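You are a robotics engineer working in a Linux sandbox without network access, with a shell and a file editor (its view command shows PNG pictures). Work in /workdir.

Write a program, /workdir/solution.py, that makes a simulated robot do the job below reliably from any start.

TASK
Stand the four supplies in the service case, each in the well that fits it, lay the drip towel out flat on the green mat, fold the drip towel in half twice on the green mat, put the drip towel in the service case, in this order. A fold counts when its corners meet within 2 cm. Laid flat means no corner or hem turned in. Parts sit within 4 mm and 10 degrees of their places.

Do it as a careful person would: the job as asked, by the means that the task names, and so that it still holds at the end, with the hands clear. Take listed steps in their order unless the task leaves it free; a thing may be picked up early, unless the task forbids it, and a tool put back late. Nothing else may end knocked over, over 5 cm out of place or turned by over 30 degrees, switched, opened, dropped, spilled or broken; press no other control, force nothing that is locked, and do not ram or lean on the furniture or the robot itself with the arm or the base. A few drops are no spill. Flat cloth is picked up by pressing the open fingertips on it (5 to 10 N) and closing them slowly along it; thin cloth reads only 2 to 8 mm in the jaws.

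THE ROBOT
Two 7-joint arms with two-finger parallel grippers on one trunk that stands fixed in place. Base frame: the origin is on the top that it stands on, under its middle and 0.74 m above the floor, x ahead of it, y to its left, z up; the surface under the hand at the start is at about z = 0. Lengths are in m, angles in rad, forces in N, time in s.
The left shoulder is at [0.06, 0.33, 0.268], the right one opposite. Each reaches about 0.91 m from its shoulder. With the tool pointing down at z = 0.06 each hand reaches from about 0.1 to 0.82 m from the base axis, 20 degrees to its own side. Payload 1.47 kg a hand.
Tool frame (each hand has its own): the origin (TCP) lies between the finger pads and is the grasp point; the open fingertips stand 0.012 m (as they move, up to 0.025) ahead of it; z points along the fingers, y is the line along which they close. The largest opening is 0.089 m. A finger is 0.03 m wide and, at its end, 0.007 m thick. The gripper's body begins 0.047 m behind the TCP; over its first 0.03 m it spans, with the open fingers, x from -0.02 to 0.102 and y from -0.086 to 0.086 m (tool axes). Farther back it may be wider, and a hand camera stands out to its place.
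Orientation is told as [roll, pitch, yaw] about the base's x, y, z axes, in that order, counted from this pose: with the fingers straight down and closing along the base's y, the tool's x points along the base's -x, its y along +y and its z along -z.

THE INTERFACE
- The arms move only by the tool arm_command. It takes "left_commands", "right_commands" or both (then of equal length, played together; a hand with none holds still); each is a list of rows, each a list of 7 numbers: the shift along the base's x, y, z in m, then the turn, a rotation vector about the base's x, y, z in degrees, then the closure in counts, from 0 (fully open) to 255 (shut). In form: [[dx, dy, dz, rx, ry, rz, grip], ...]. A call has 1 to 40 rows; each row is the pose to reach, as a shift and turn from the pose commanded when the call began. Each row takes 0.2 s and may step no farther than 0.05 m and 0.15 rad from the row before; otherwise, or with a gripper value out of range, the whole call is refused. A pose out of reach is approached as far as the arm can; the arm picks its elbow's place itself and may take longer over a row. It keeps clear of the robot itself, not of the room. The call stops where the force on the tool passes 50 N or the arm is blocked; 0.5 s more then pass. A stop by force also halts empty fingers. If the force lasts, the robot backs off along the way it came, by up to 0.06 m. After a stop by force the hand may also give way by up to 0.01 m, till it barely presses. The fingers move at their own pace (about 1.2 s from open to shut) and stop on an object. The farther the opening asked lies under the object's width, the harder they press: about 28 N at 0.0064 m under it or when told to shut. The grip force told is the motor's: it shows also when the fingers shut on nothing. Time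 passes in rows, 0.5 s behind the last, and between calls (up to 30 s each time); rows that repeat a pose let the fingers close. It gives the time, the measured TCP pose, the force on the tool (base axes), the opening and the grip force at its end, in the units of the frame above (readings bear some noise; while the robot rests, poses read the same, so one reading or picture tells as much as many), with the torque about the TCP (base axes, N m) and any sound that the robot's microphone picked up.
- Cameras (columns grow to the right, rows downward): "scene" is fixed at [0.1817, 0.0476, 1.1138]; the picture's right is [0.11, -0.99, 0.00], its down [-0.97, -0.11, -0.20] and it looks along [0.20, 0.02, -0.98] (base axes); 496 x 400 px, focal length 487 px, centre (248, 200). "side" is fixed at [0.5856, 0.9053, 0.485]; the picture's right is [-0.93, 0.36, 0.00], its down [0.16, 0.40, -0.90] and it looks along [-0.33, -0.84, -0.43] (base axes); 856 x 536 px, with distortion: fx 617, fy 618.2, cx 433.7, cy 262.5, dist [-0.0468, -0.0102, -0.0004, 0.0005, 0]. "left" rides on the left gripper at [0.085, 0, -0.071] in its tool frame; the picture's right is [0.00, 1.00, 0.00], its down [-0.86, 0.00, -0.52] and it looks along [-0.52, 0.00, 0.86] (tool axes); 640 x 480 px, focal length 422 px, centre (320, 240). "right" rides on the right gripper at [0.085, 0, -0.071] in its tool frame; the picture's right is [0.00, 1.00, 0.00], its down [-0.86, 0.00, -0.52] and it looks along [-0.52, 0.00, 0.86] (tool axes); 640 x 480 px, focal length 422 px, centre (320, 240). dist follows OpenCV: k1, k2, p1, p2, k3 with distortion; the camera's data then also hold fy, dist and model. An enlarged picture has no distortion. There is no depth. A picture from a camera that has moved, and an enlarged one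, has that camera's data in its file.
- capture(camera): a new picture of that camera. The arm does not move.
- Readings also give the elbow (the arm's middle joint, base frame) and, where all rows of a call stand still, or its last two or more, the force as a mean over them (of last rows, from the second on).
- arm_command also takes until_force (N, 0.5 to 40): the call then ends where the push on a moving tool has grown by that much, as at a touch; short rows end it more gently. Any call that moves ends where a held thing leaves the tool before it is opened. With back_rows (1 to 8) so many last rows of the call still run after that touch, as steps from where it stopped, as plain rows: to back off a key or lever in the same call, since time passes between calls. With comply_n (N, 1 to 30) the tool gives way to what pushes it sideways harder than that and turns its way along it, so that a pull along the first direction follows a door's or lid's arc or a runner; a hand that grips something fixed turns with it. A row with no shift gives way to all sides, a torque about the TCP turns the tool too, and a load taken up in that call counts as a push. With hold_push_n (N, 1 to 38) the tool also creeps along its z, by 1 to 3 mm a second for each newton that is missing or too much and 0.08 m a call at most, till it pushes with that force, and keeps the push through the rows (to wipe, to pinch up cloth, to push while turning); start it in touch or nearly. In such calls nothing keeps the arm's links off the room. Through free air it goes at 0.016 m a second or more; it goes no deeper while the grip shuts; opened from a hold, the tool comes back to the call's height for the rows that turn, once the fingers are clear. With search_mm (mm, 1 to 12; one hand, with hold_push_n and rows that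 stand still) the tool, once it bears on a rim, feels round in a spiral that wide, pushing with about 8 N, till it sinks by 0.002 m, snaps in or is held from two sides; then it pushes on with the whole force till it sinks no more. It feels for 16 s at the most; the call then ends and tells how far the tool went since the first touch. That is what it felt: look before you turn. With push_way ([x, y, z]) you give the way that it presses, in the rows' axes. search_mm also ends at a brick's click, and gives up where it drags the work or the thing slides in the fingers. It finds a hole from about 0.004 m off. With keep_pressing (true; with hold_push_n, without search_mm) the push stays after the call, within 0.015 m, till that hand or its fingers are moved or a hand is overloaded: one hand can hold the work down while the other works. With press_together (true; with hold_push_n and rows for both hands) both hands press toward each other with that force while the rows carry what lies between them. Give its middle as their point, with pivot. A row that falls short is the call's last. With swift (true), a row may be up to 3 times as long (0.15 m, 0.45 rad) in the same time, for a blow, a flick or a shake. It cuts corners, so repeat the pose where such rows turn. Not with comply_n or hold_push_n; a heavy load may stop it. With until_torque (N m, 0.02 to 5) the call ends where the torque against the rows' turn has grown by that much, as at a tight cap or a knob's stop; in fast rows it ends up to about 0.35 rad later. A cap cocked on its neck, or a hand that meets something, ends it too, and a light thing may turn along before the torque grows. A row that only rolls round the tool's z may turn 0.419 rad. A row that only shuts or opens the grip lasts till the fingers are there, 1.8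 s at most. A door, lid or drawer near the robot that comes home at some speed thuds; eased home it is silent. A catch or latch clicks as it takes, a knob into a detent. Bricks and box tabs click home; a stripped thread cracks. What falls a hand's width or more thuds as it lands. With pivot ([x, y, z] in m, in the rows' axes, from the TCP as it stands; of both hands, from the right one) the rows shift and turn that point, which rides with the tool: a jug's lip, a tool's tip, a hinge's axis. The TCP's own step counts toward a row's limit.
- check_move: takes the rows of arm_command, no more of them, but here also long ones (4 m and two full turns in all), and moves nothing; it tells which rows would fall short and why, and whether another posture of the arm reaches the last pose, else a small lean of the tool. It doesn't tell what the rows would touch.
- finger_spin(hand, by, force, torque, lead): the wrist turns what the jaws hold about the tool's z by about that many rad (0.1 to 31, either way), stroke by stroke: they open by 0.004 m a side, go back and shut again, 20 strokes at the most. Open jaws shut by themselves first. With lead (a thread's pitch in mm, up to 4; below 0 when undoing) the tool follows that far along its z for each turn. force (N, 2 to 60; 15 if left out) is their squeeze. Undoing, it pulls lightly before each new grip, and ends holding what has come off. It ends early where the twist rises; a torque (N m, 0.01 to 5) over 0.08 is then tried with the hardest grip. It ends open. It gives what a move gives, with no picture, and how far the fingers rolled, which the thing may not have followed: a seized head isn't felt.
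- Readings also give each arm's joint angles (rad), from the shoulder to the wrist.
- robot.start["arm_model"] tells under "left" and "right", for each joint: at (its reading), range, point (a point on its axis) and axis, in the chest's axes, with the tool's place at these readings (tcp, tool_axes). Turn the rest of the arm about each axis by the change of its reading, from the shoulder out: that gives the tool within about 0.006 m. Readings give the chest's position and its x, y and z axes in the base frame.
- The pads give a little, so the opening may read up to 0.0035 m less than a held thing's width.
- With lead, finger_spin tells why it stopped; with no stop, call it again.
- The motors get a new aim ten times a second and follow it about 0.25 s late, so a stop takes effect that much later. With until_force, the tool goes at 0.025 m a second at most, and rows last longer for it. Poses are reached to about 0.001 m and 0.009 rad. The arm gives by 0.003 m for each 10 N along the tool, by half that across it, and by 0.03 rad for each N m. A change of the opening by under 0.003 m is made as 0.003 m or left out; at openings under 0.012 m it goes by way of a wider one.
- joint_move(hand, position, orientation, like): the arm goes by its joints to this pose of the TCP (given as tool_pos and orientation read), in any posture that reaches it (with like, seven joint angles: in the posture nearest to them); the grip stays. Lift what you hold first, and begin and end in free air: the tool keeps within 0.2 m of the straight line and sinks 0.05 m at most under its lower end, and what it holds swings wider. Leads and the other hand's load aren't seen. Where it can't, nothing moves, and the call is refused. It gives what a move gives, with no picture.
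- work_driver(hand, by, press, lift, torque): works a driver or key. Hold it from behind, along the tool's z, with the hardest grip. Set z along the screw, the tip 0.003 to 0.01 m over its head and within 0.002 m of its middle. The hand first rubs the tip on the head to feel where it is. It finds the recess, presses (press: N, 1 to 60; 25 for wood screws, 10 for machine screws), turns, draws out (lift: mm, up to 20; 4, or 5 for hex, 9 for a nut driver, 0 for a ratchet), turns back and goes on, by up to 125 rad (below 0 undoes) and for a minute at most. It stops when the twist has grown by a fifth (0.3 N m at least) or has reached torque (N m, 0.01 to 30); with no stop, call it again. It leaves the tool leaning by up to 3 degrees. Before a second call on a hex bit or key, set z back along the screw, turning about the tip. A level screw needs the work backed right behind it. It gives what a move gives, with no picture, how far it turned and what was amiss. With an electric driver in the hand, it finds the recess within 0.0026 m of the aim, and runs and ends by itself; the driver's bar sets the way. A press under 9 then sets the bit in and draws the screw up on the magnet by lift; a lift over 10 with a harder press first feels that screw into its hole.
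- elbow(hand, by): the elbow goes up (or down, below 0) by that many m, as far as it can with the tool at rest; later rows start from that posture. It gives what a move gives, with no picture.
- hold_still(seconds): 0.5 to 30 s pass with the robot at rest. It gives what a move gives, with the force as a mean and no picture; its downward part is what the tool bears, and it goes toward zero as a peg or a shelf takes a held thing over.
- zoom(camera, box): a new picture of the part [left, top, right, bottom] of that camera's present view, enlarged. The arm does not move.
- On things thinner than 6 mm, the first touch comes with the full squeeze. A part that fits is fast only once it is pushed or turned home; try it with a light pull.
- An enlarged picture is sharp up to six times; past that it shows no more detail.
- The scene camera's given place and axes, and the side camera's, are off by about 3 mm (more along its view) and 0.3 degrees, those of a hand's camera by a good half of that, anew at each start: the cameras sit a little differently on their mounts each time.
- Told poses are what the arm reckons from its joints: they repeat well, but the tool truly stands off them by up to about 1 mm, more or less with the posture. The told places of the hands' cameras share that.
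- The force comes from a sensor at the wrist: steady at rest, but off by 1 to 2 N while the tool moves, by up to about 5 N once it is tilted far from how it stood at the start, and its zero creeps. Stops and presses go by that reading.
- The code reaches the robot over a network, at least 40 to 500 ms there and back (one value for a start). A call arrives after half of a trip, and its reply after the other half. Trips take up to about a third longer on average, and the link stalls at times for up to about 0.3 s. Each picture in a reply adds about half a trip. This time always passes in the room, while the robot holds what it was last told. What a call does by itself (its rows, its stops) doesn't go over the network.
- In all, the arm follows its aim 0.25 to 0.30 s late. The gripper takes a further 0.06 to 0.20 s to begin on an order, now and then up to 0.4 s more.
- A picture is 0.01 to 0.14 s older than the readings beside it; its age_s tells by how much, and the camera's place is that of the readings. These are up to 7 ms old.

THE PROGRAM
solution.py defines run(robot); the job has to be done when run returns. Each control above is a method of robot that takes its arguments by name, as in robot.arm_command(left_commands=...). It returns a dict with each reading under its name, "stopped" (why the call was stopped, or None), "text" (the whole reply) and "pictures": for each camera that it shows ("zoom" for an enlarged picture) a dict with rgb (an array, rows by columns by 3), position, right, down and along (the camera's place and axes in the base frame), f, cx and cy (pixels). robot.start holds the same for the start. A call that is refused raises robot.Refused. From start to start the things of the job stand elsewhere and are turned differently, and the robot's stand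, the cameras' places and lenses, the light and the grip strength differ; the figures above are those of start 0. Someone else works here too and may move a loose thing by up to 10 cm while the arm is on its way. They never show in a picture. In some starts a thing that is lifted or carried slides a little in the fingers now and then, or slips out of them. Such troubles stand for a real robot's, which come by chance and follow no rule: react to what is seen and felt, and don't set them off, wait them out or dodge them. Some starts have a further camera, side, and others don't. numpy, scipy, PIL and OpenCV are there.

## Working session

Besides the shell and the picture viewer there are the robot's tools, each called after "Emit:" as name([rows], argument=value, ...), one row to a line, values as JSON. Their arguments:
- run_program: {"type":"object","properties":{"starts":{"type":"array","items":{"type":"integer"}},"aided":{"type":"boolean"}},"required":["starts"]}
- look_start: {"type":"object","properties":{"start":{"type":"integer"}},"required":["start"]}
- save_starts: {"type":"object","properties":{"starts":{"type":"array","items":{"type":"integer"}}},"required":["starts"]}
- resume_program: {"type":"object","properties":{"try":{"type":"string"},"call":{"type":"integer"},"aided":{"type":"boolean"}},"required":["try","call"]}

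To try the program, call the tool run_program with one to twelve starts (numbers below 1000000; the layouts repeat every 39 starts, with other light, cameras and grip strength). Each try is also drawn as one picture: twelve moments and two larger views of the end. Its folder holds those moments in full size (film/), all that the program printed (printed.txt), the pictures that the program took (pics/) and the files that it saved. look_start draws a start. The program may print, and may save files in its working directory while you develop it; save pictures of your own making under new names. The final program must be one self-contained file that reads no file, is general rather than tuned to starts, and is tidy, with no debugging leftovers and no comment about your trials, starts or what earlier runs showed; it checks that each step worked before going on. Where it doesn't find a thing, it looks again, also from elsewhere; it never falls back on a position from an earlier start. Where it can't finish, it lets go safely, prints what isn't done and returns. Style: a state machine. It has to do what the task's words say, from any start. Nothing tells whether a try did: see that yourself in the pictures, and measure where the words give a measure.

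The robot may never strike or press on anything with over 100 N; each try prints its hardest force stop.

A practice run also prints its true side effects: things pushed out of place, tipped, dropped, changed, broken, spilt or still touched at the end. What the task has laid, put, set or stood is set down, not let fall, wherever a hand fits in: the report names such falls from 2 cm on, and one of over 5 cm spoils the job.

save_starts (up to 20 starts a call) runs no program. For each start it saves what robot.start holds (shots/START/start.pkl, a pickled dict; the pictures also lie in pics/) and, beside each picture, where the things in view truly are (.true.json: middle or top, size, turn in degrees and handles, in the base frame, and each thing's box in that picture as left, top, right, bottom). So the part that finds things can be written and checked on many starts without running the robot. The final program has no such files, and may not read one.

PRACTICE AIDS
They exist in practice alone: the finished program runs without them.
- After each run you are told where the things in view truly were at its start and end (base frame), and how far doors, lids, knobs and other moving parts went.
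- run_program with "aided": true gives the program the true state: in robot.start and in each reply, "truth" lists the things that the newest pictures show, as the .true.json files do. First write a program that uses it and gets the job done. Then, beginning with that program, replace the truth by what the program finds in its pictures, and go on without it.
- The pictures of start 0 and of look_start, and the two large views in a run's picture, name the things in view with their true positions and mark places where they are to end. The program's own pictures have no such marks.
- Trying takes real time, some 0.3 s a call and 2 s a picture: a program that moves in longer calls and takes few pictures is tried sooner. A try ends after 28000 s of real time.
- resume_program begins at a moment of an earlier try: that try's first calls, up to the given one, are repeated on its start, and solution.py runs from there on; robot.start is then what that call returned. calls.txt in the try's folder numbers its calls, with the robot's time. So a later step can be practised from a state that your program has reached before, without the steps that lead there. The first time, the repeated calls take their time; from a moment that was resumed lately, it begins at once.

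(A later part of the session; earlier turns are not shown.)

View /workdir/dev/m0.png

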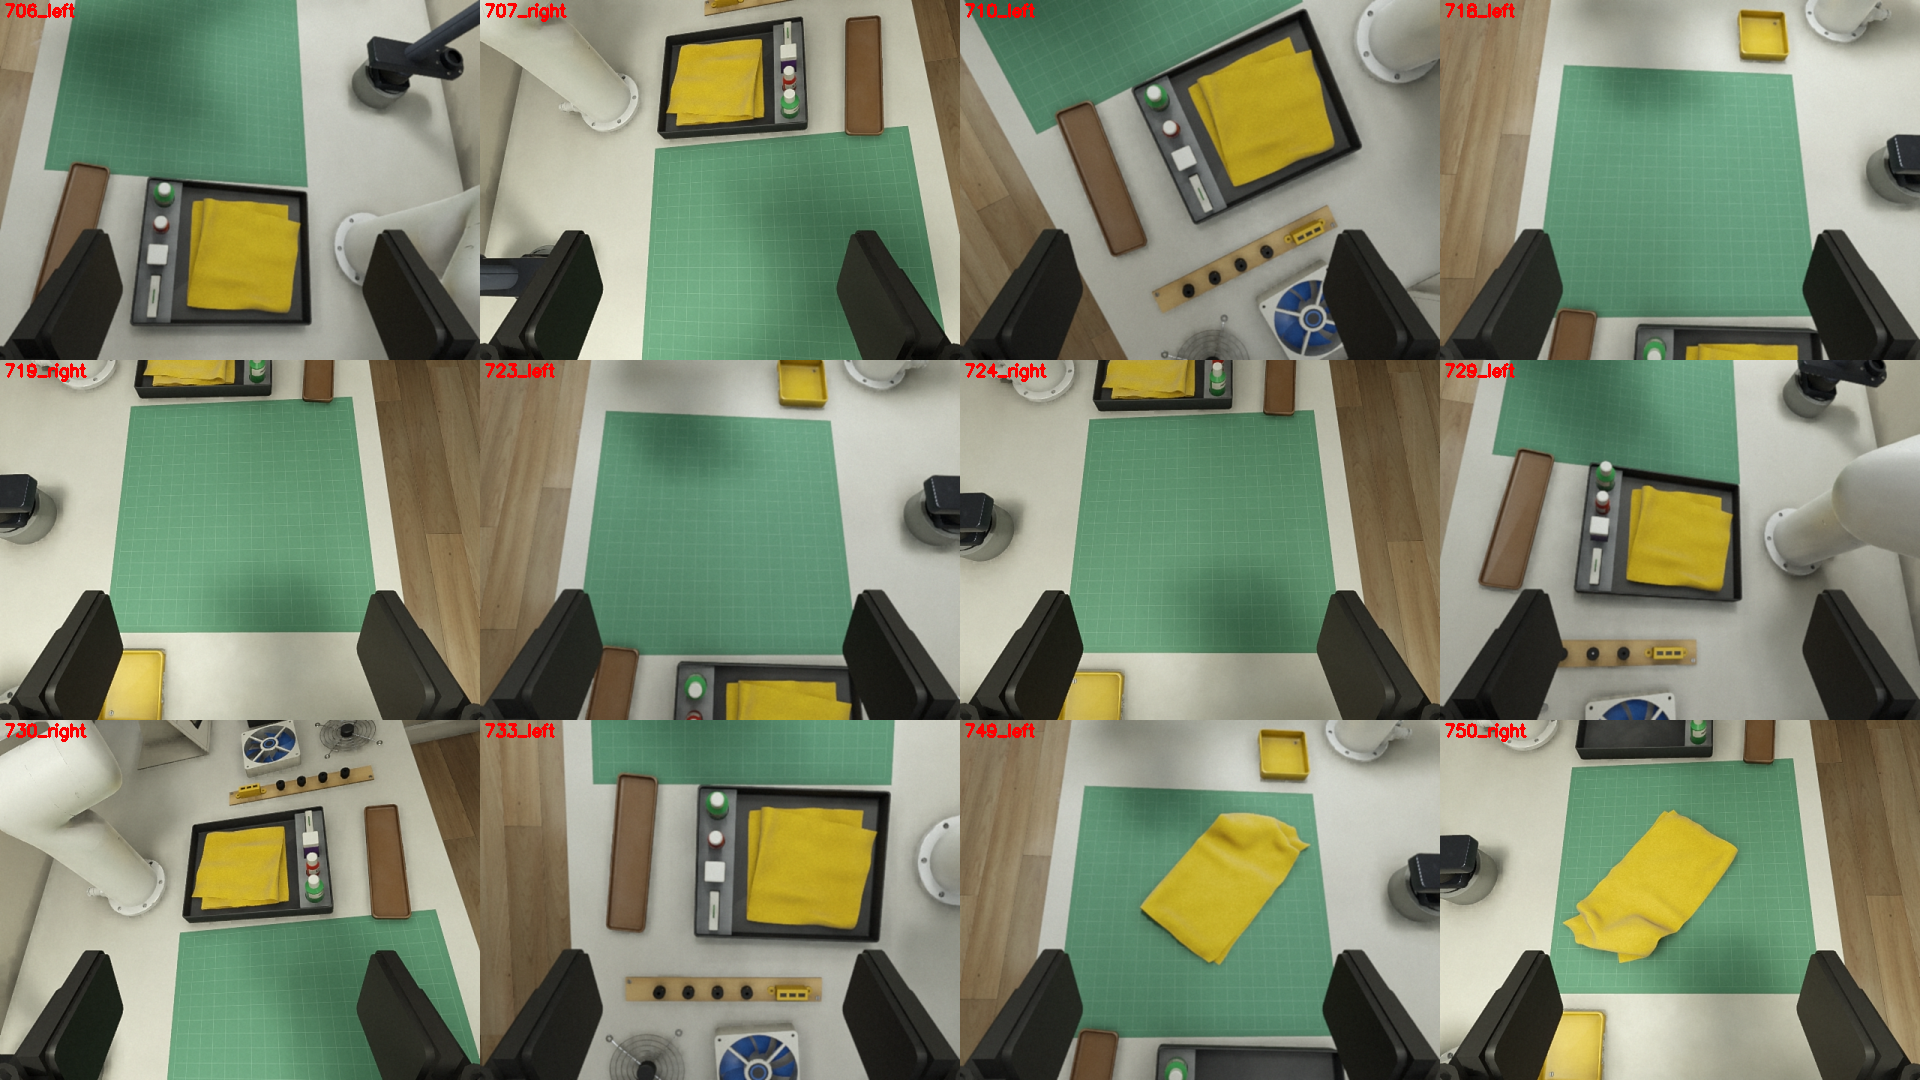

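```bash
cd /workdir && ls runs | tail -15 && wc -l src/*.py solution.py && cat src/h_job.py
```

```text
044_start960262
044_start963051
044_start974754
045_start153782
045_start158839
045_start444094
045_start447980
045_start458817
045_start533249
045_start564736
045_start66124
045_start717132
045_start883353
045_start932505
045_start965774
   125 src/a_geometry.py
   159 src/b_arm.py
   255 src/c_body.py
   292 src/d_vision.py
   175 src/e_models.py
   374 src/f_supplies.py
   507 src/g_towel.py
   173 src/h_job.py
  2027 solution.py
  4087 total


# ---------------------------------------------------------------- the job

SCOOP_INSETS = (0.021, 0.025, 0.023)      # how far from its edge the folded towel is pinned, attempt by attempt


class State(enum.Enum):
    ORIENT = enum.auto()
    SURVEY = enum.auto()
    STAND = enum.auto()
    INSPECT = enum.auto()
    FLATTEN = enum.auto()
    FOLD_ONCE = enum.auto()
    FOLD_AGAIN = enum.auto()
    STOW = enum.auto()
    CONFIRM = enum.auto()
    DONE = enum.auto()


class Job:
    """The state machine. Each state does one step, or checks the last one, and names the next state."""

    def __init__(self, robot):
        self.body = Body(robot)
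        self.supplies = SupplyWork(self.body)
        self.towel = TowelWork(self.body)
        self.visits = collections.Counter()
        self.setbacks = 0
        self.towel_place = None
        self.shape = None
        self.folds = None         # how often the flat towel is known to be folded; None till it lies flat
        self.tries = 0            # attempts at the next step since the towel came to lie as it does
        self.draws = 0            # one-handed draws since the towel was last spread with both hands

    def states(self):
        """For each state: its step, where to go on after a setback, and how often it may be entered."""
        return {State.ORIENT: (self.orient, State.ORIENT, 3),
                State.SURVEY: (self.survey, State.SURVEY, 30),
                State.STAND: (self.stand, State.SURVEY, 24),
                State.INSPECT: (self.inspect, State.INSPECT, 90),
                State.FLATTEN: (self.flatten, State.INSPECT, 48),
                State.FOLD_ONCE: (self.fold_once, State.INSPECT, 12),
                State.FOLD_AGAIN: (self.fold_again, State.INSPECT, 10),
                State.STOW: (self.stow, State.INSPECT, 14),
                State.CONFIRM: (self.confirm, State.INSPECT, 12)}

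    def run(self):
        state = State.ORIENT
        while state is not State.DONE:
            step, fallback, limit = self.states()[state]
            self.visits[state] += 1
            dbg('state', state.name, self)
            if self.visits[state] > limit:
                self.let_go()
                print(f"Not done: {'; '.join(self.left_to_do())}.")
                return
            try:
                state = step()
            except (Setback, ValueError, cv2.error) as setback:
                dbg('SETBACK', setback)
                print(f"Setback in {state.name}: {setback}.")
                self.setbacks, state = self.setbacks + 1, fallback
                self.let_go()
        print("Done: the supplies stand in their wells and the folded towel lies in the case.")

    def left_to_do(self):
        towel_steps = ["lay the towel flat", "fold it once", "fold it again", "put it in the case"]
        return ([f"stand the {supply.name} in its well" for supply in self.supplies.waiting()]
                + towel_steps[0 if self.folds is None else self.folds + 1:])

    def let_go(self):
        """Sets down whatever cloth the hands hold, opens them and lifts them clear."""
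        body = self.body
        holding = [hand for hand in HANDS if self.shape and body.grips[hand] == SHUT]
        with contextlib.suppress(Setback):
            if holding:
                middle = np.mean([body.pose(hand).p for hand in holding], axis=0)
                shift = at(self.towel.mat.place(0.0, -0.03) - middle[:2], 0) * (middle[2] > LIFTED + 0.01)
                over = {hand: body.pose(hand).shifted(shift) for hand in holding}
                body.move({hand: [pose, pose.at_height(min(pose.p[2], LAID))] for hand, pose in over.items()}, 0.03)
        for hand in HANDS:
            with contextlib.suppress(Setback):
                if body.pose(hand).p[2] < HOVER or body.grips[hand] == SHUT:
                    body.grip([hand], closure(max(body.opening(hand) + RELEASE_ROOM, 0.025)))
                    body.move({hand: [body.pose(hand).at_height(max(body.pose(hand).p[2], HOVER + 0.04))]}, 0.02)

    def orient(self):
        """Finds the mat and learns how the hand cameras sit."""
        if self.visits[State.ORIENT] > 1:
            for hand in HANDS:
                self.towel.step_aside(hand)
        self.towel.align_cameras(View(self.body.robot.capture(camera="scene")["pictures"]["scene"]))
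        self.towel_place = self.towel.mat.place(0.0, -0.25)
        return State.SURVEY

    def survey(self):
        """Finds the case and the supplies."""
        self.towel.step_aside("right")
        self.supplies.survey(self.towel.mat, max(0, self.setbacks - 1))
        if self.supplies.waiting():
            return State.STAND
        self.body.obstacles.update(self.supplies.obstacles())
        return State.INSPECT

    def stand(self):
        seen = [supply for supply in self.supplies.waiting() if supply.name in self.supplies.things]
        if not seen:
            raise Setback("a supply is not in view")
        self.supplies.stand(seen[self.setbacks % len(seen)])
        return State.SURVEY

    def inspect(self):
        """Looks at the towel, and so checks the last thing done to it."""
        towel = self.towel
        place, self.towel_place = self.towel_place, towel.mat.place(0.0, 0.25 * (self.visits[State.INSPECT] % 3 - 1))
        self.shape = towel.find_towel(place)
        self.towel_place, outline = towel.mat.place(0.0, -0.03), self.shape.outline
        dbg('inspected', self)
        on_mat = towel.mat.beyond(outline.points).max() < 0.008
        if on_mat and outline.area > 0.967 * TOWEL ** 2 and outline.fills(vec(TOWEL, TOWEL), 0.006, 0.014, 0.0165):
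            folds = 0
        elif on_mat and self.folds in (0, 1) and outline.fills(STRIP_SIZE, 0.006, 0.008, 0.019):
            folds = 1
        elif on_mat and self.folds in (1, 2) and outline.fills(FOLDED_SIZE, 0.008, (0.008, 0.0125), 0.0138):
            folds = 2
        else:
            folds = None
        self.tries = self.tries + 1 if folds == self.folds else 0
        self.folds = folds if self.tries < 3 else None
        return {None: State.FLATTEN, 0: State.FOLD_ONCE, 1: State.FOLD_AGAIN, 2: State.STOW}[self.folds]

    def find_compartment(self, lookout=0):
        self.supplies.survey(self.towel.mat, lookout)
        self.body.obstacles.update(self.supplies.obstacles())
        return self.supplies.compartment()

    def flatten(self):
        """Spreads the towel by a hem if one shows well enough; otherwise draws it out to bring one up."""
        outline, tray = self.shape.outline, self.supplies.compartment()
        worst = 3.4 + 0.9 * self.draws + 10 * max(0, outline.area / TOWEL ** 2 - 0.6)
        if tray.beyond(outline.points).min() < -0.02:
            tray = self.find_compartment()
        elif self.visits[State.FLATTEN] > 1 and self.towel.spread(self.shape, worst):
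            self.draws = 0
            return State.INSPECT
        self.draws += 1
        self.towel.draw_out(self.shape, tray)
        return State.INSPECT

    def fold_once(self):
        self.towel.fold_once(self.shape)
        return State.INSPECT

    def fold_again(self):
        self.towel.fold_again(self.shape)
        return State.INSPECT

    def stow(self):
        inset = SCOOP_INSETS[(self.visits[State.STOW] - 1) % len(SCOOP_INSETS)]
        self.towel.stow(self.shape, self.find_compartment(), inset)
        return State.CONFIRM

    def confirm(self):
        """Checks that the towel lies folded inside the case."""
        tray = self.find_compartment(self.visits[State.CONFIRM] - 1)
        self.folds, self.towel_place = None, tray.centre - vec(0, 0.15)
        dbg('confirmed', self)
        return State.DONE if self.towel.lies_in(tray) else State.INSPECT


def run(robot):
    Job(robot).run()
```

```bash
cd /workdir && sed -n 1,420p src/g_towel.py
```

```text
# ---------------------------------------------------------------- the towel's shape

TOWEL = 0.313                     # side of the towel
STRIP_SIZE = vec(0.159, 0.316)    # the towel folded once, and twice
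FOLDED_SIZE = vec(0.16, 0.16)
SCRAP_TRAY = vec(0.095, 0.103)    # a tray of the towel's colour
CORNER_BERTH = 0.058              # pinches keep this far from the corners, which would stay creased
NARROWEST_HOLD = 0.112            # least distance between the two hands
WIDEST_HOLD = 0.215
WIDEST_SWING = np.radians(125)    # turned farther, the arms would cross
FLIP_GAIN = 0.2                   # a towel laid on its other face comes to lie smoother
HEM_LINE = 3.1                    # a hem lying on the towel is this much sharper than the weave
HEM_INSET = 0.013
HEM_OPENING = 0.044


class Pinch(NamedTuple):
    """Where to take the cloth, the line along which the fingers close, and their opening."""
    point: np.ndarray
    way: np.ndarray
    opening: float
    splay: float = 0.0            # extra lean of the wrist away from the other hand
    rake: float = 0.0             # more of that, only while the cloth is taken
    slack: float = 0.003          # the hand then comes this much nearer, as taut cloth pulls out of the grip

    def yaws(self):
        return [heading(self.way) + sense * np.pi / 2 for sense in (1, -1)]


class Hold(NamedTuple):
    """Pinches for both hands, and how they swing round to lay the towel, perhaps on its other face."""
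    cost: float
    pinches: tuple
    swing: float
    flips: bool
    one_hem: bool


class Shape:
    """The towel as it lies, with places along its rim and how unlike a bare hem each is."""
    STRIDE = 4

    def __init__(self, outline, relief):
        self.outline, self.relief = outline, relief
        points, stride = outline.points, self.STRIDE
        self.points = ndimage.uniform_filter1d(points, 4 * stride + 1, axis=0, mode="wrap")[::stride]
        chords = np.roll(points, -2 * stride, 0) - np.roll(points, 2 * stride, 0)
        self.inward = np.array([perp(unit(chord)) for chord in chords[::stride]])
        heights = relief(self.points[:, None] + vec(0.008, 0.015, 0.025, 0.035, 0.045)[:, None] * self.inward[:, None])
        excess = np.clip(heights - 0.0032, 0, 0.012) / 0.004
        self.thickness = ndimage.uniform_filter1d(excess @ vec(0.3, 0.3, 0.2, 0.15, 0.05), 3, mode="wrap")
        corners = np.reshape(outline.tips(), (-1, 2))
        berth = np.linalg.norm(self.points[:, None] - corners, axis=2).min(1, initial=TOWEL)
        bend = np.abs(outline.bends(0.016))[::stride]
        self.costs = (self.thickness + np.clip((CORNER_BERTH - berth) / 0.012, 0, None) ** 2
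                      + 4 * np.clip(bend - 0.2, 0, None) ** 2)

    def pinch(self, index, inset=HEM_INSET):
        return Pinch(self.points[index] + inset * self.inward[index], self.inward[index], HEM_OPENING)

    def single_pinches(self, insets):
        """Pinches that lie apart at each of these distances from the rim, the best first."""
        chosen = []
        for index in np.argsort(self.costs):
            if all(norm(self.points[index] - self.points[other]) > 0.04 for other in chosen):
                chosen.append(index)
        pinches = [self.pinch(index, inset) for inset in insets for index in chosen[:6]]
        return [pinch for pinch in pinches if self.outline.covers(pinch.point + HEM_INSET * pinch.way)]

    def holds(self, facing):
        """Unlike pairs of pinches by which to hang the towel and lay it toward `facing`, the best first."""
        count, found, chosen = len(self.points), [], []
        sites = np.flatnonzero(self.costs < 2.5)
        for i, j in itertools.permutations(sites, 2):
            span, steps = norm(self.points[j] - self.points[i]), (j - i) % count
            if not (NARROWEST_HOLD < span < WIDEST_HOLD and steps < count / 2):
                continue
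            between = np.arange(i, i + steps) % count
            inward = perp(unit(self.points[j] - self.points[i]))
            bow = np.abs((self.points[between] - self.points[i]) @ inward).max()
            cost = self.costs[i] + self.costs[j] + self.thickness[between].mean() + 10 * max(0, 0.195 - span)
            cost += np.clip((bow - 0.012) / 0.015, 0, 1.5)
            for flips in (False, True):
                swing = wrap(facing - heading(inward) + flips * np.pi)
                if abs(swing) < WIDEST_SWING:
                    found.append((cost + 0.15 * swing ** 2 - FLIP_GAIN * flips, i, j, swing, flips, bow < 0.02))
        for cost, i, j, swing, flips, one_hem in sorted(found):
            key = np.r_[self.points[i], self.points[j], flips]
            if all(np.abs(key - other).max() > 0.028 for other in chosen):
                chosen.append(key)
                yield Hold(cost, (self.pinch(i), self.pinch(j)), swing, flips, one_hem)

    def middle_pinch(self, across, sense, inset, opening):
        """A pinch midway along one of the two sides that run along `across`.

        What the side lacks of the towel's length is taken to lie in its bumps.
        """
        centre, outward = self.outline.box.centre, sense * perp(across)
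        a, b = ((self.outline.points - centre) @ np.array([across, outward]).T).T
        side = np.median(b[(b > 0) & (np.abs(a) < 0.025)])
        band = np.abs(b - side + 0.028) < 0.014
        low, high = np.median(a[band & (a < 0)]), np.median(a[band & (a > 0)])
        line = centre + np.linspace(low + 0.008, high - 0.008, 60)[:, None] * across + (side - 0.028) * outward
        heights = self.relief(line)
        bumps = np.clip(heights - np.median(heights) - 0.001, 0, 0.012).reshape(2, -1) ** 2
        share = (bumps[1].sum() - bumps[0].sum()) / (bumps.sum() + 2e-5)
        lack = TOWEL - (high - low)
        middle = (low + high) / 2 + (share * lack / 2 if 0 < lack < 0.04 else 0.0)
        dbg('middle', round(high - low, 4), round(share, 2))
        return Pinch(centre + middle * across + (side - inset) * outward, across, opening)


# ---------------------------------------------------------------- handling the towel

PINCH_FORCE = 7.0
HOVER = 0.13
TOUCH = 0.031                     # tool height at which half-open fingertips are just off the table
DOUBLE_LOOP = (0.0031, 0.0075)    # a loop of doubled cloth reads this in the jaws; a bunch reads more
LIFTED = 0.075
LAID = 0.046                      # tool height at which held cloth is let go
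NEAREST_LAY = 0.24                # least x at which the hands lay cloth down
PAST_EDGE = 0.27                  # this far ahead of the mat's middle, cloth hangs clear of the table
TRAIL = 0.07                      # towed cloth turns like a trailer of this length
STRETCH = 0.012                   # each hand moves this far out as the open towel lands, to draw it smooth
OVER_WALL = 0.088                 # tool height at which towed cloth crosses the case's wall


class Stage(NamedTuple):
    """A waypoint of held cloth: the hold's middle, the share of its swing done, the wrists' lean, the hands' spread."""
    middle: np.ndarray
    height: float
    share: float = 1.0
    lean: np.ndarray = vec(0, 0)
    stretch: float = 0.0


def tips(point, height, yaw, lean):
    """The tool pose whose fingertips are over the point."""
    return tool(at(point + 0.02 * lean, height), yaw, lean)


def pinning(pose, way, openings):
    """The pose, and the poses that keep the rear fingertip in its place while the other one opens along `way`."""
    sense = np.sign(pose.R[:2, 1] @ way)
    return [pose] + [pose.shifted(pose.R @ vec(0, sense * (opening - openings[0]) / 2,
                                               finger_reach(openings[0]) - finger_reach(opening))) for opening in openings]


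def hoist(middle, target, top, lean=vec(0, 0)):
    """Stages that lift the cloth and swing it round on the way to hang over `target`."""
    return [Stage(middle, 0.19, 0.0)] + [
        Stage(middle + share * (target - middle), min(top, 0.19 + 0.45 * share), share, share * lean)
        for share in np.linspace(0.2, 1, 5)]


def draw_down(start, end, depth, height=LAID, lead=0.0, stretch=0.0):
    """Stages that draw cloth hanging `depth` deep from over `start` down to `end`; the wrists lead by an angle."""
    way = unit(end - start)
    return [Stage(start + 0.65 * (end - start), height + 0.2 * depth, 1, min(max(lead, 0), 0.6) * way),
            Stage(start + 0.93 * (end - start), height + 0.01, 1, lead * way), Stage(end, height, 1, lead * way, stretch)]


def tow(start, outward, tray, way):
    """Stages that tow cloth round a bend and over a wall into the tray; each share is the cloth's turn in rad.

    If the way leads toward the supplies, the wrist leans back from them at the end.
    """
    back = 0.35 * min(0.0, way @ perp(along(tray.angle)))
    gate, end = tray.centre - 0.16 * way, tray.centre + 0.062 * way
    pull = 0.45 * norm(gate - start)
    bend = BPoly(np.array([start, start + pull * outward, gate - pull * way, gate])[:, None], (0, 1))
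    points = np.vstack([bend(np.linspace(0, 1, 25)[1:]), np.linspace(gate, end, 16)[1:]])
    stages, tail = [], start - TRAIL * outward
    for point in points:
        tail = point - TRAIL * unit(point - tail)
        height = np.interp(norm(point - end), (0, 0.04, 0.13, 0.22, 0.3), (0.04, 0.05, OVER_WALL, OVER_WALL, 0.065))
        lean = np.interp(norm(point - end), (0.03, 0.15), (back, 0)) * way
        stages.append(Stage(point, height, wrap(heading(point - tail) - heading(outward)), lean))
    return stages[2::3]


class TowelWork:
    """Looks at the towel and handles it."""

    def __init__(self, body):
        self.body = body
        self.mat = None
        self.scrap_tray = None

    def watch(self, centre):
        """The hands step aside and look at the table round `centre`."""
        body = self.body
        for hand in sorted(HANDS, key=lambda h: -SIDE[h] * (body.pose(h).p[1] - centre[1])):
            side = SIDE[hand]
            eyes = [vec(0.4, centre[1] + side * out, 0.5) for out in (0.18, 0.28, 0.38, 0.48, 0.1)]
            body.go_to(hand, [camera_pose(eye, at(centre, 0) + vec(0, side * 0.03, 0), vec(0, -side))
                              for eye in eyes])
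        if min(body.opening(hand) for hand in HANDS) < 0.085:
            body.grip(HANDS, 0)
        return body.pictures(HANDS)

    def step_aside(self, hand):
        side, place = SIDE[hand], vec(0.42, SIDE[hand] * 0.52, 0.36)
        if norm(self.body.pose(hand).p - place) > 0.01:
            self.body.go_to(hand, [tool(place, side * yaw, vec(-0.3, side * 0.3)) for yaw in (1.6, 2.4)])

    def align_cameras(self, overview):
        """Looks at the mat from several sides with each hand, to learn just how the cameras sit."""
        body = self.body
        centre = find_mat([overview]).centre
        body.keep_near(centre)
        looks = {hand: [view] for hand, view in zip(HANDS, self.watch(centre))}
        for hand, side in SIDE.items():
            self.step_aside(OTHER[hand])
            for eye, aim, tops in (((0.06, 0.03, 0.44), (0.0, -0.03), ((0, 1), (0.5, 1), (1, 0.5))),
                                   ((0.07, 0.0, 0.31), (0.07, 0.0), ((1, 0), (1, 0.4), (-1, 0)))):
                mirror = vec(1, side, 1)
                body.go_to(hand, [camera_pose(at(centre, 0) + mirror * eye, at(centre + mirror[:2] * aim, 0),
                                              mirror[:2] * top) for top in tops])
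                looks[hand].append(body.picture(hand))
        body.mounts, self.mat = calibrate(looks, find_mat([looks[hand][0] for hand in HANDS]))

    def outline(self, views):
        patch, seen = colour_map(views, yellow, 0.003)
        cells = map_points(0)[..., :2]
        patch &= self.mat.local(cells)[..., 0] < self.mat.size[0] / 2 + 0.035
        patch = ndimage.binary_fill_holes(patch)
        score, tray = find_box(patch, SCRAP_TRAY)
        if score > 0.68 and self.mat.beyond(tray.centre) > 0.03:
            self.scrap_tray = tray
            self.body.obstacles["scrap tray"] = tray.wall_balls(0.025)
        if self.scrap_tray:
            patch &= self.scrap_tray.beyond(cells) > 0.01
        patch = patch.astype(np.uint8)
        core = largest_blob(cv2.morphologyEx(patch, cv2.MORPH_OPEN, disc(0.01)))
        if core.sum() * MAP_CELL ** 2 < 0.012:
            raise Setback("the towel is not in view")
        blob = largest_blob(patch & cv2.dilate(core, disc(0.022)))
        dbg('survey', views)
        return Outline(blob), seen[cv2.dilate(blob, disc(0.005)) > 0].all()

    def find_towel(self, centre):
        for _ in range(3):
            views = self.watch(centre)
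            outline, whole = self.outline(views)
            if whole:
                break
            centre = outline.centre
        return Shape(outline, Relief(views, self.mat, outline.points))

    def lane(self):
        """How far left of the mat's middle to lay the open towel: clear of the case, and where both hands reach."""
        half = self.mat.size[1] / 2
        room = min(half, self.mat.local(self.body.obstacles["case"][:, :2])[:, 1].min() - 0.015)
        spare = max(0.0, (room + half - TOWEL) / 2 - 0.02)
        return np.clip(-self.mat.centre[1], (room - half) / 2 - spare, (room - half) / 2 + spare)

    def carry_paths(self, pinches, stages, swing, eases=(0.5, 1.0)):
        """For each hand, the ways to come down on its pinch, carry it through the stages, and leave."""
        middle = np.mean([pinch.point for pinch in pinches.values()], axis=0)
        choices = {hand: [] for hand in pinches}
        for hand, pinch in pinches.items():
            span, elbow_room = norm(pinch.point - middle), self.body.arms[hand].elbow_room
            splay = pinch.splay + (np.clip(6 * (0.1 - span), 0, 0.26) if span else 0.0)
            narrow = splay > 0.1
            for ease, yaw in itertools.product(eases, pinch.yaws()):
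                lean = (splay + pinch.rake) * unit(pinch.point - middle) + (not narrow) * ease * elbow_room(pinch.point)
                most = 0.28 + pinch.splay + pinch.rake
                lean = np.clip(lean @ perp(pinch.way), -most, most) * perp(pinch.way)
                path = [tips(pinch.point, z, yaw, lean) for z in (HOVER, TOUCH + 0.015 * norm(lean), LIFTED)]
                for stage in stages:
                    out = along(heading(pinch.point - middle) + stage.share * swing)
                    point = stage.middle + max(span - pinch.slack + stage.stretch, 0) * out
                    room = ease * elbow_room(point)
                    room = 2 * (room @ perp(out)) * perp(out) if narrow else room
                    lean = stage.lean + (splay + (1 - stage.share) * pinch.rake) * out + room
                    path.append(tips(point, stage.height, yaw + stage.share * swing, lean))
                back = path[-1].shifted(-0.035 * path[-1].R[:, 2])
                choices[hand].append(path + [back, back.at_height(HOVER)])
        return choices

    def lay_stages(self, middle, depth, end, slant=0.0, lean=0.59, **landing):
        """Stages that hang the towel past the table's edge and draw it in, till the hold is at `end`.

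        Its hem thus slides up over the edge, and no corner lands on its tip and tucks under.
        """
        end = max(end[0], NEAREST_LAY - self.mat.centre[0]), end[1]
        far = self.mat.place(PAST_EDGE, end[1] + np.tan(slant) * (PAST_EDGE - end[0]))
        top, lean = depth + 0.045, -lean * along(self.mat.angle)
        return (hoist(middle, far, top, lean) + [Stage(far, top - 0.075, 1, lean)]
                + draw_down(far, self.mat.place(*end), depth, **landing))

    def plan_lay(self, pinches, swing, depth, end, slant=0.0, **landing):
        stages = self.lay_stages((pinches[0].point + pinches[1].point) / 2, depth, end, slant, **landing)
        leftward = perp(along(self.mat.angle - swing))
        pinches = dict(zip(HANDS, sorted(pinches, key=lambda pinch: -pinch.point @ leftward)))
        return self.body.plan(self.carry_paths(pinches, stages, wrap(swing + slant))), pinches

    def touch_down(self, paths):
        """Lowers the hands to the cloth, the last part by feel."""
        if self.body.move({hand: [path[0].raised(0.022)] for hand, path in paths.items()}, 0.025):
            raise Setback("a hand met something on its way to the towel")
        self.body.move(paths, 0.005, until_force=8.0)

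    def pinch_up(self, plan, pinches):
        """Presses the fingertips on the cloth, closes them, and lifts it a little."""
        body, grip = self.body, closure(max(pinch.opening for pinch in pinches.values()))
        body.grips.update(dict.fromkeys(pinches, grip))
        self.touch_down(plan.leg(1, 2, pinches))
        body.grip(pinches, *[grip] * 4, SHUT, SHUT, hold_push_n=PINCH_FORCE)
        body.haul(plan.leg(2, 3, pinches), 0.025)
        dbg('pinched', list(pinches))
        self.check_hold(pinches)

    def check_hold(self, hands):
        if min(self.body.opening(hand) for hand in hands) < 0.0007:
            raise Setback("the towel is not in the fingers")

    def bring(self, plan):
        """Takes the pinched cloth through the air and draws it down."""
        self.body.haul(plan.leg(2, -6))
        dbg('hung', list(plan.paths))
        self.body.haul(plan.leg(-6, -2), 0.03)

    def let_go(self, plan):
        dbg('letgo', list(plan.paths))
        self.body.grip(plan.paths, closure(0.03))
        self.body.run(plan.leg(-2, None), 0.025, tolerance=0.04)

    def turn_out(self):
        """Strokes out the hem that the hands have just laid; in each, one finger pins the cloth and the other sweeps."""
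        body, way = self.body, along(self.mat.angle)
        left, right = (body.pose(hand).p[:2] for hand in HANDS)
        choices = {}
        for hand in HANDS:
            out = SIDE[hand] * unit(left - right)
            pin = (left + right) / 2 + np.clip(norm(left - right) / 2, 0.09, 0.1) * out + 0.042 * way
            ease = np.clip(body.arms[hand].elbow_room(pin) @ out, -0.28, 0.28)
            choices[hand] = [[tips(pin - run * way, z, yaw, lean * out + tilt * way) for run, z in
                              ((0, HOVER), (0, TOUCH + 0.002 + 0.015 * abs(lean)), (0.044, 0.02), (0.044, HOVER))]
                             for lean, tilt in ((ease, 0.0), (ease, 0.12), (ease / 2 + 0.1, 0.12))
                             for yaw in Pinch(pin, way, 0).yaws()]
        plan = body.plan(choices, bias=0.4)
        dbg('turn out', plan.cost)
        if plan is NO_PLAN:
            return
        body.enter(plan)
        body.grips.update(dict.fromkeys(HANDS, closure(0.008)))
        self.touch_down(plan.leg(1, 2))
        dbg('pinned')
        openings = [0.008] * 4 + list(np.linspace(0.008, FULL_OPENING, 11)) + [FULL_OPENING]
        rows = {hand: pinning(body.pose(hand), -way, openings) for hand in HANDS}
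        body.command(rows, [closure(opening) for opening in openings], hold_push_n=2.5)
        dbg('swept')
        body.move({hand: [body.pose(hand).at_height(HOVER)] for hand in HANDS}, 0.03)

    def carry(self, plan, pinches):
        self.body.enter(plan)
        self.pinch_up(plan, pinches)
        self.bring(plan)
        self.let_go(plan)

    def draw_out(self, shape, tray):
        """Hangs the towel from one hand and draws it onto the mat, so that a corner trails behind.

        In the tray both fingers are set well on the cloth, as one on the bare floor would shove the case.
        """
        things = np.vstack(list(self.body.obstacles.values()))[:, :2]
        insets = (0.06, 0.075, 0.045) if tray.beyond(shape.outline.centre) < 0 else (HEM_INSET, 0.045, 0.075)
        for pinch, hand in itertools.product(shape.single_pinches(insets), HANDS[::-1]):
            if SIDE[hand] * pinch.point[1] < -0.2 or np.linalg.norm(things - pinch.point, axis=1).min() < 0.04:
                continue
            self.step_aside(OTHER[hand])
            paths = []
            for slant, left in ((0.42, -0.08), (0.2, -0.02), (-0.42, 0.05), (0.2, -0.1)):
                stages = self.lay_stages(pinch.point, 0.35, (-0.13, self.lane() + left), slant, 0.75)
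                swing = wrap(self.mat.angle + slant - heading(pinch.way))
                paths += self.carry_paths({hand: pinch}, stages, swing)[hand]
            plan = self.body.plan({hand: paths}, bias=0.25)
            if plan is not NO_PLAN:
                dbg('act draw', [pinch])
                return self.carry(plan, {hand: pinch})
        raise Setback("neither hand reaches the towel")

    def spread(self, shape, worst):
        """Hangs the towel from both hands and lays it on the mat; returns the hold, if one is good enough."""
        lane = self.lane()
        for hold in itertools.islice(shape.holds(self.mat.angle), 10):
            if hold.cost > worst:
                break
            middle = (hold.pinches[0].point + hold.pinches[1].point) / 2
            aside = 0.6 * (middle - shape.outline.centre) @ perp(along(self.mat.angle - hold.swing))
            ends = ([((-0.115, lane + np.clip(aside, -0.04, 0.04)), 0.0)] if hold.one_hem
                    else [((-0.11, lane - 0.06), 0.35), ((-0.1, lane + 0.01), 0.0)])
            splays = (0.0, 0.2) if norm(middle - hold.pinches[0].point) > 0.075 else (0.0,)
            plan, pinches = handiest(
                self.plan_lay([pinch._replace(splay=splay) for pinch in hold.pinches], hold.swing, TOWEL, *end,
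                              stretch=STRETCH) for splay in splays for end in ends)
            dbg('spread plan', round(hold.cost, 2), 'FT'[int(hold.one_hem)] + 'nf'[hold.flips], round(np.degrees(hold.swing)), round(plan.cost, 1))
            if plan is not NO_PLAN:
                dbg('act spread', pinches.values())
                self.carry(plan, pinches)
                if hold.one_hem and hold.flips:
                    self.turn_out()
                return hold
        return None

    def fold_once(self, shape):
        """Lifts the flat towel by its middle line and lays it doubled, the fold toward the robot.

        Far to the right it is laid nearer and a little turned, so that both hands reach it for the next fold.
        """
        angle, lane = shape.outline.box.angle, self.lane()
        remote = max(0.0, -0.12 - self.mat.place(0.0, lane)[1])
        pinches = [shape.middle_pinch(along(angle), sense, 0.022, 0.034) for sense in (1, -1)]
        plan, pinches = handiest(
            self.plan_lay(pinches, self.mat.angle - angle, TOWEL / 2, (-0.06 - 0.35 * remote, lane + 0.13 * remote + left),
                          -1.6 * remote, height=0.035) for left in (0.0, -0.02, 0.02))
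```

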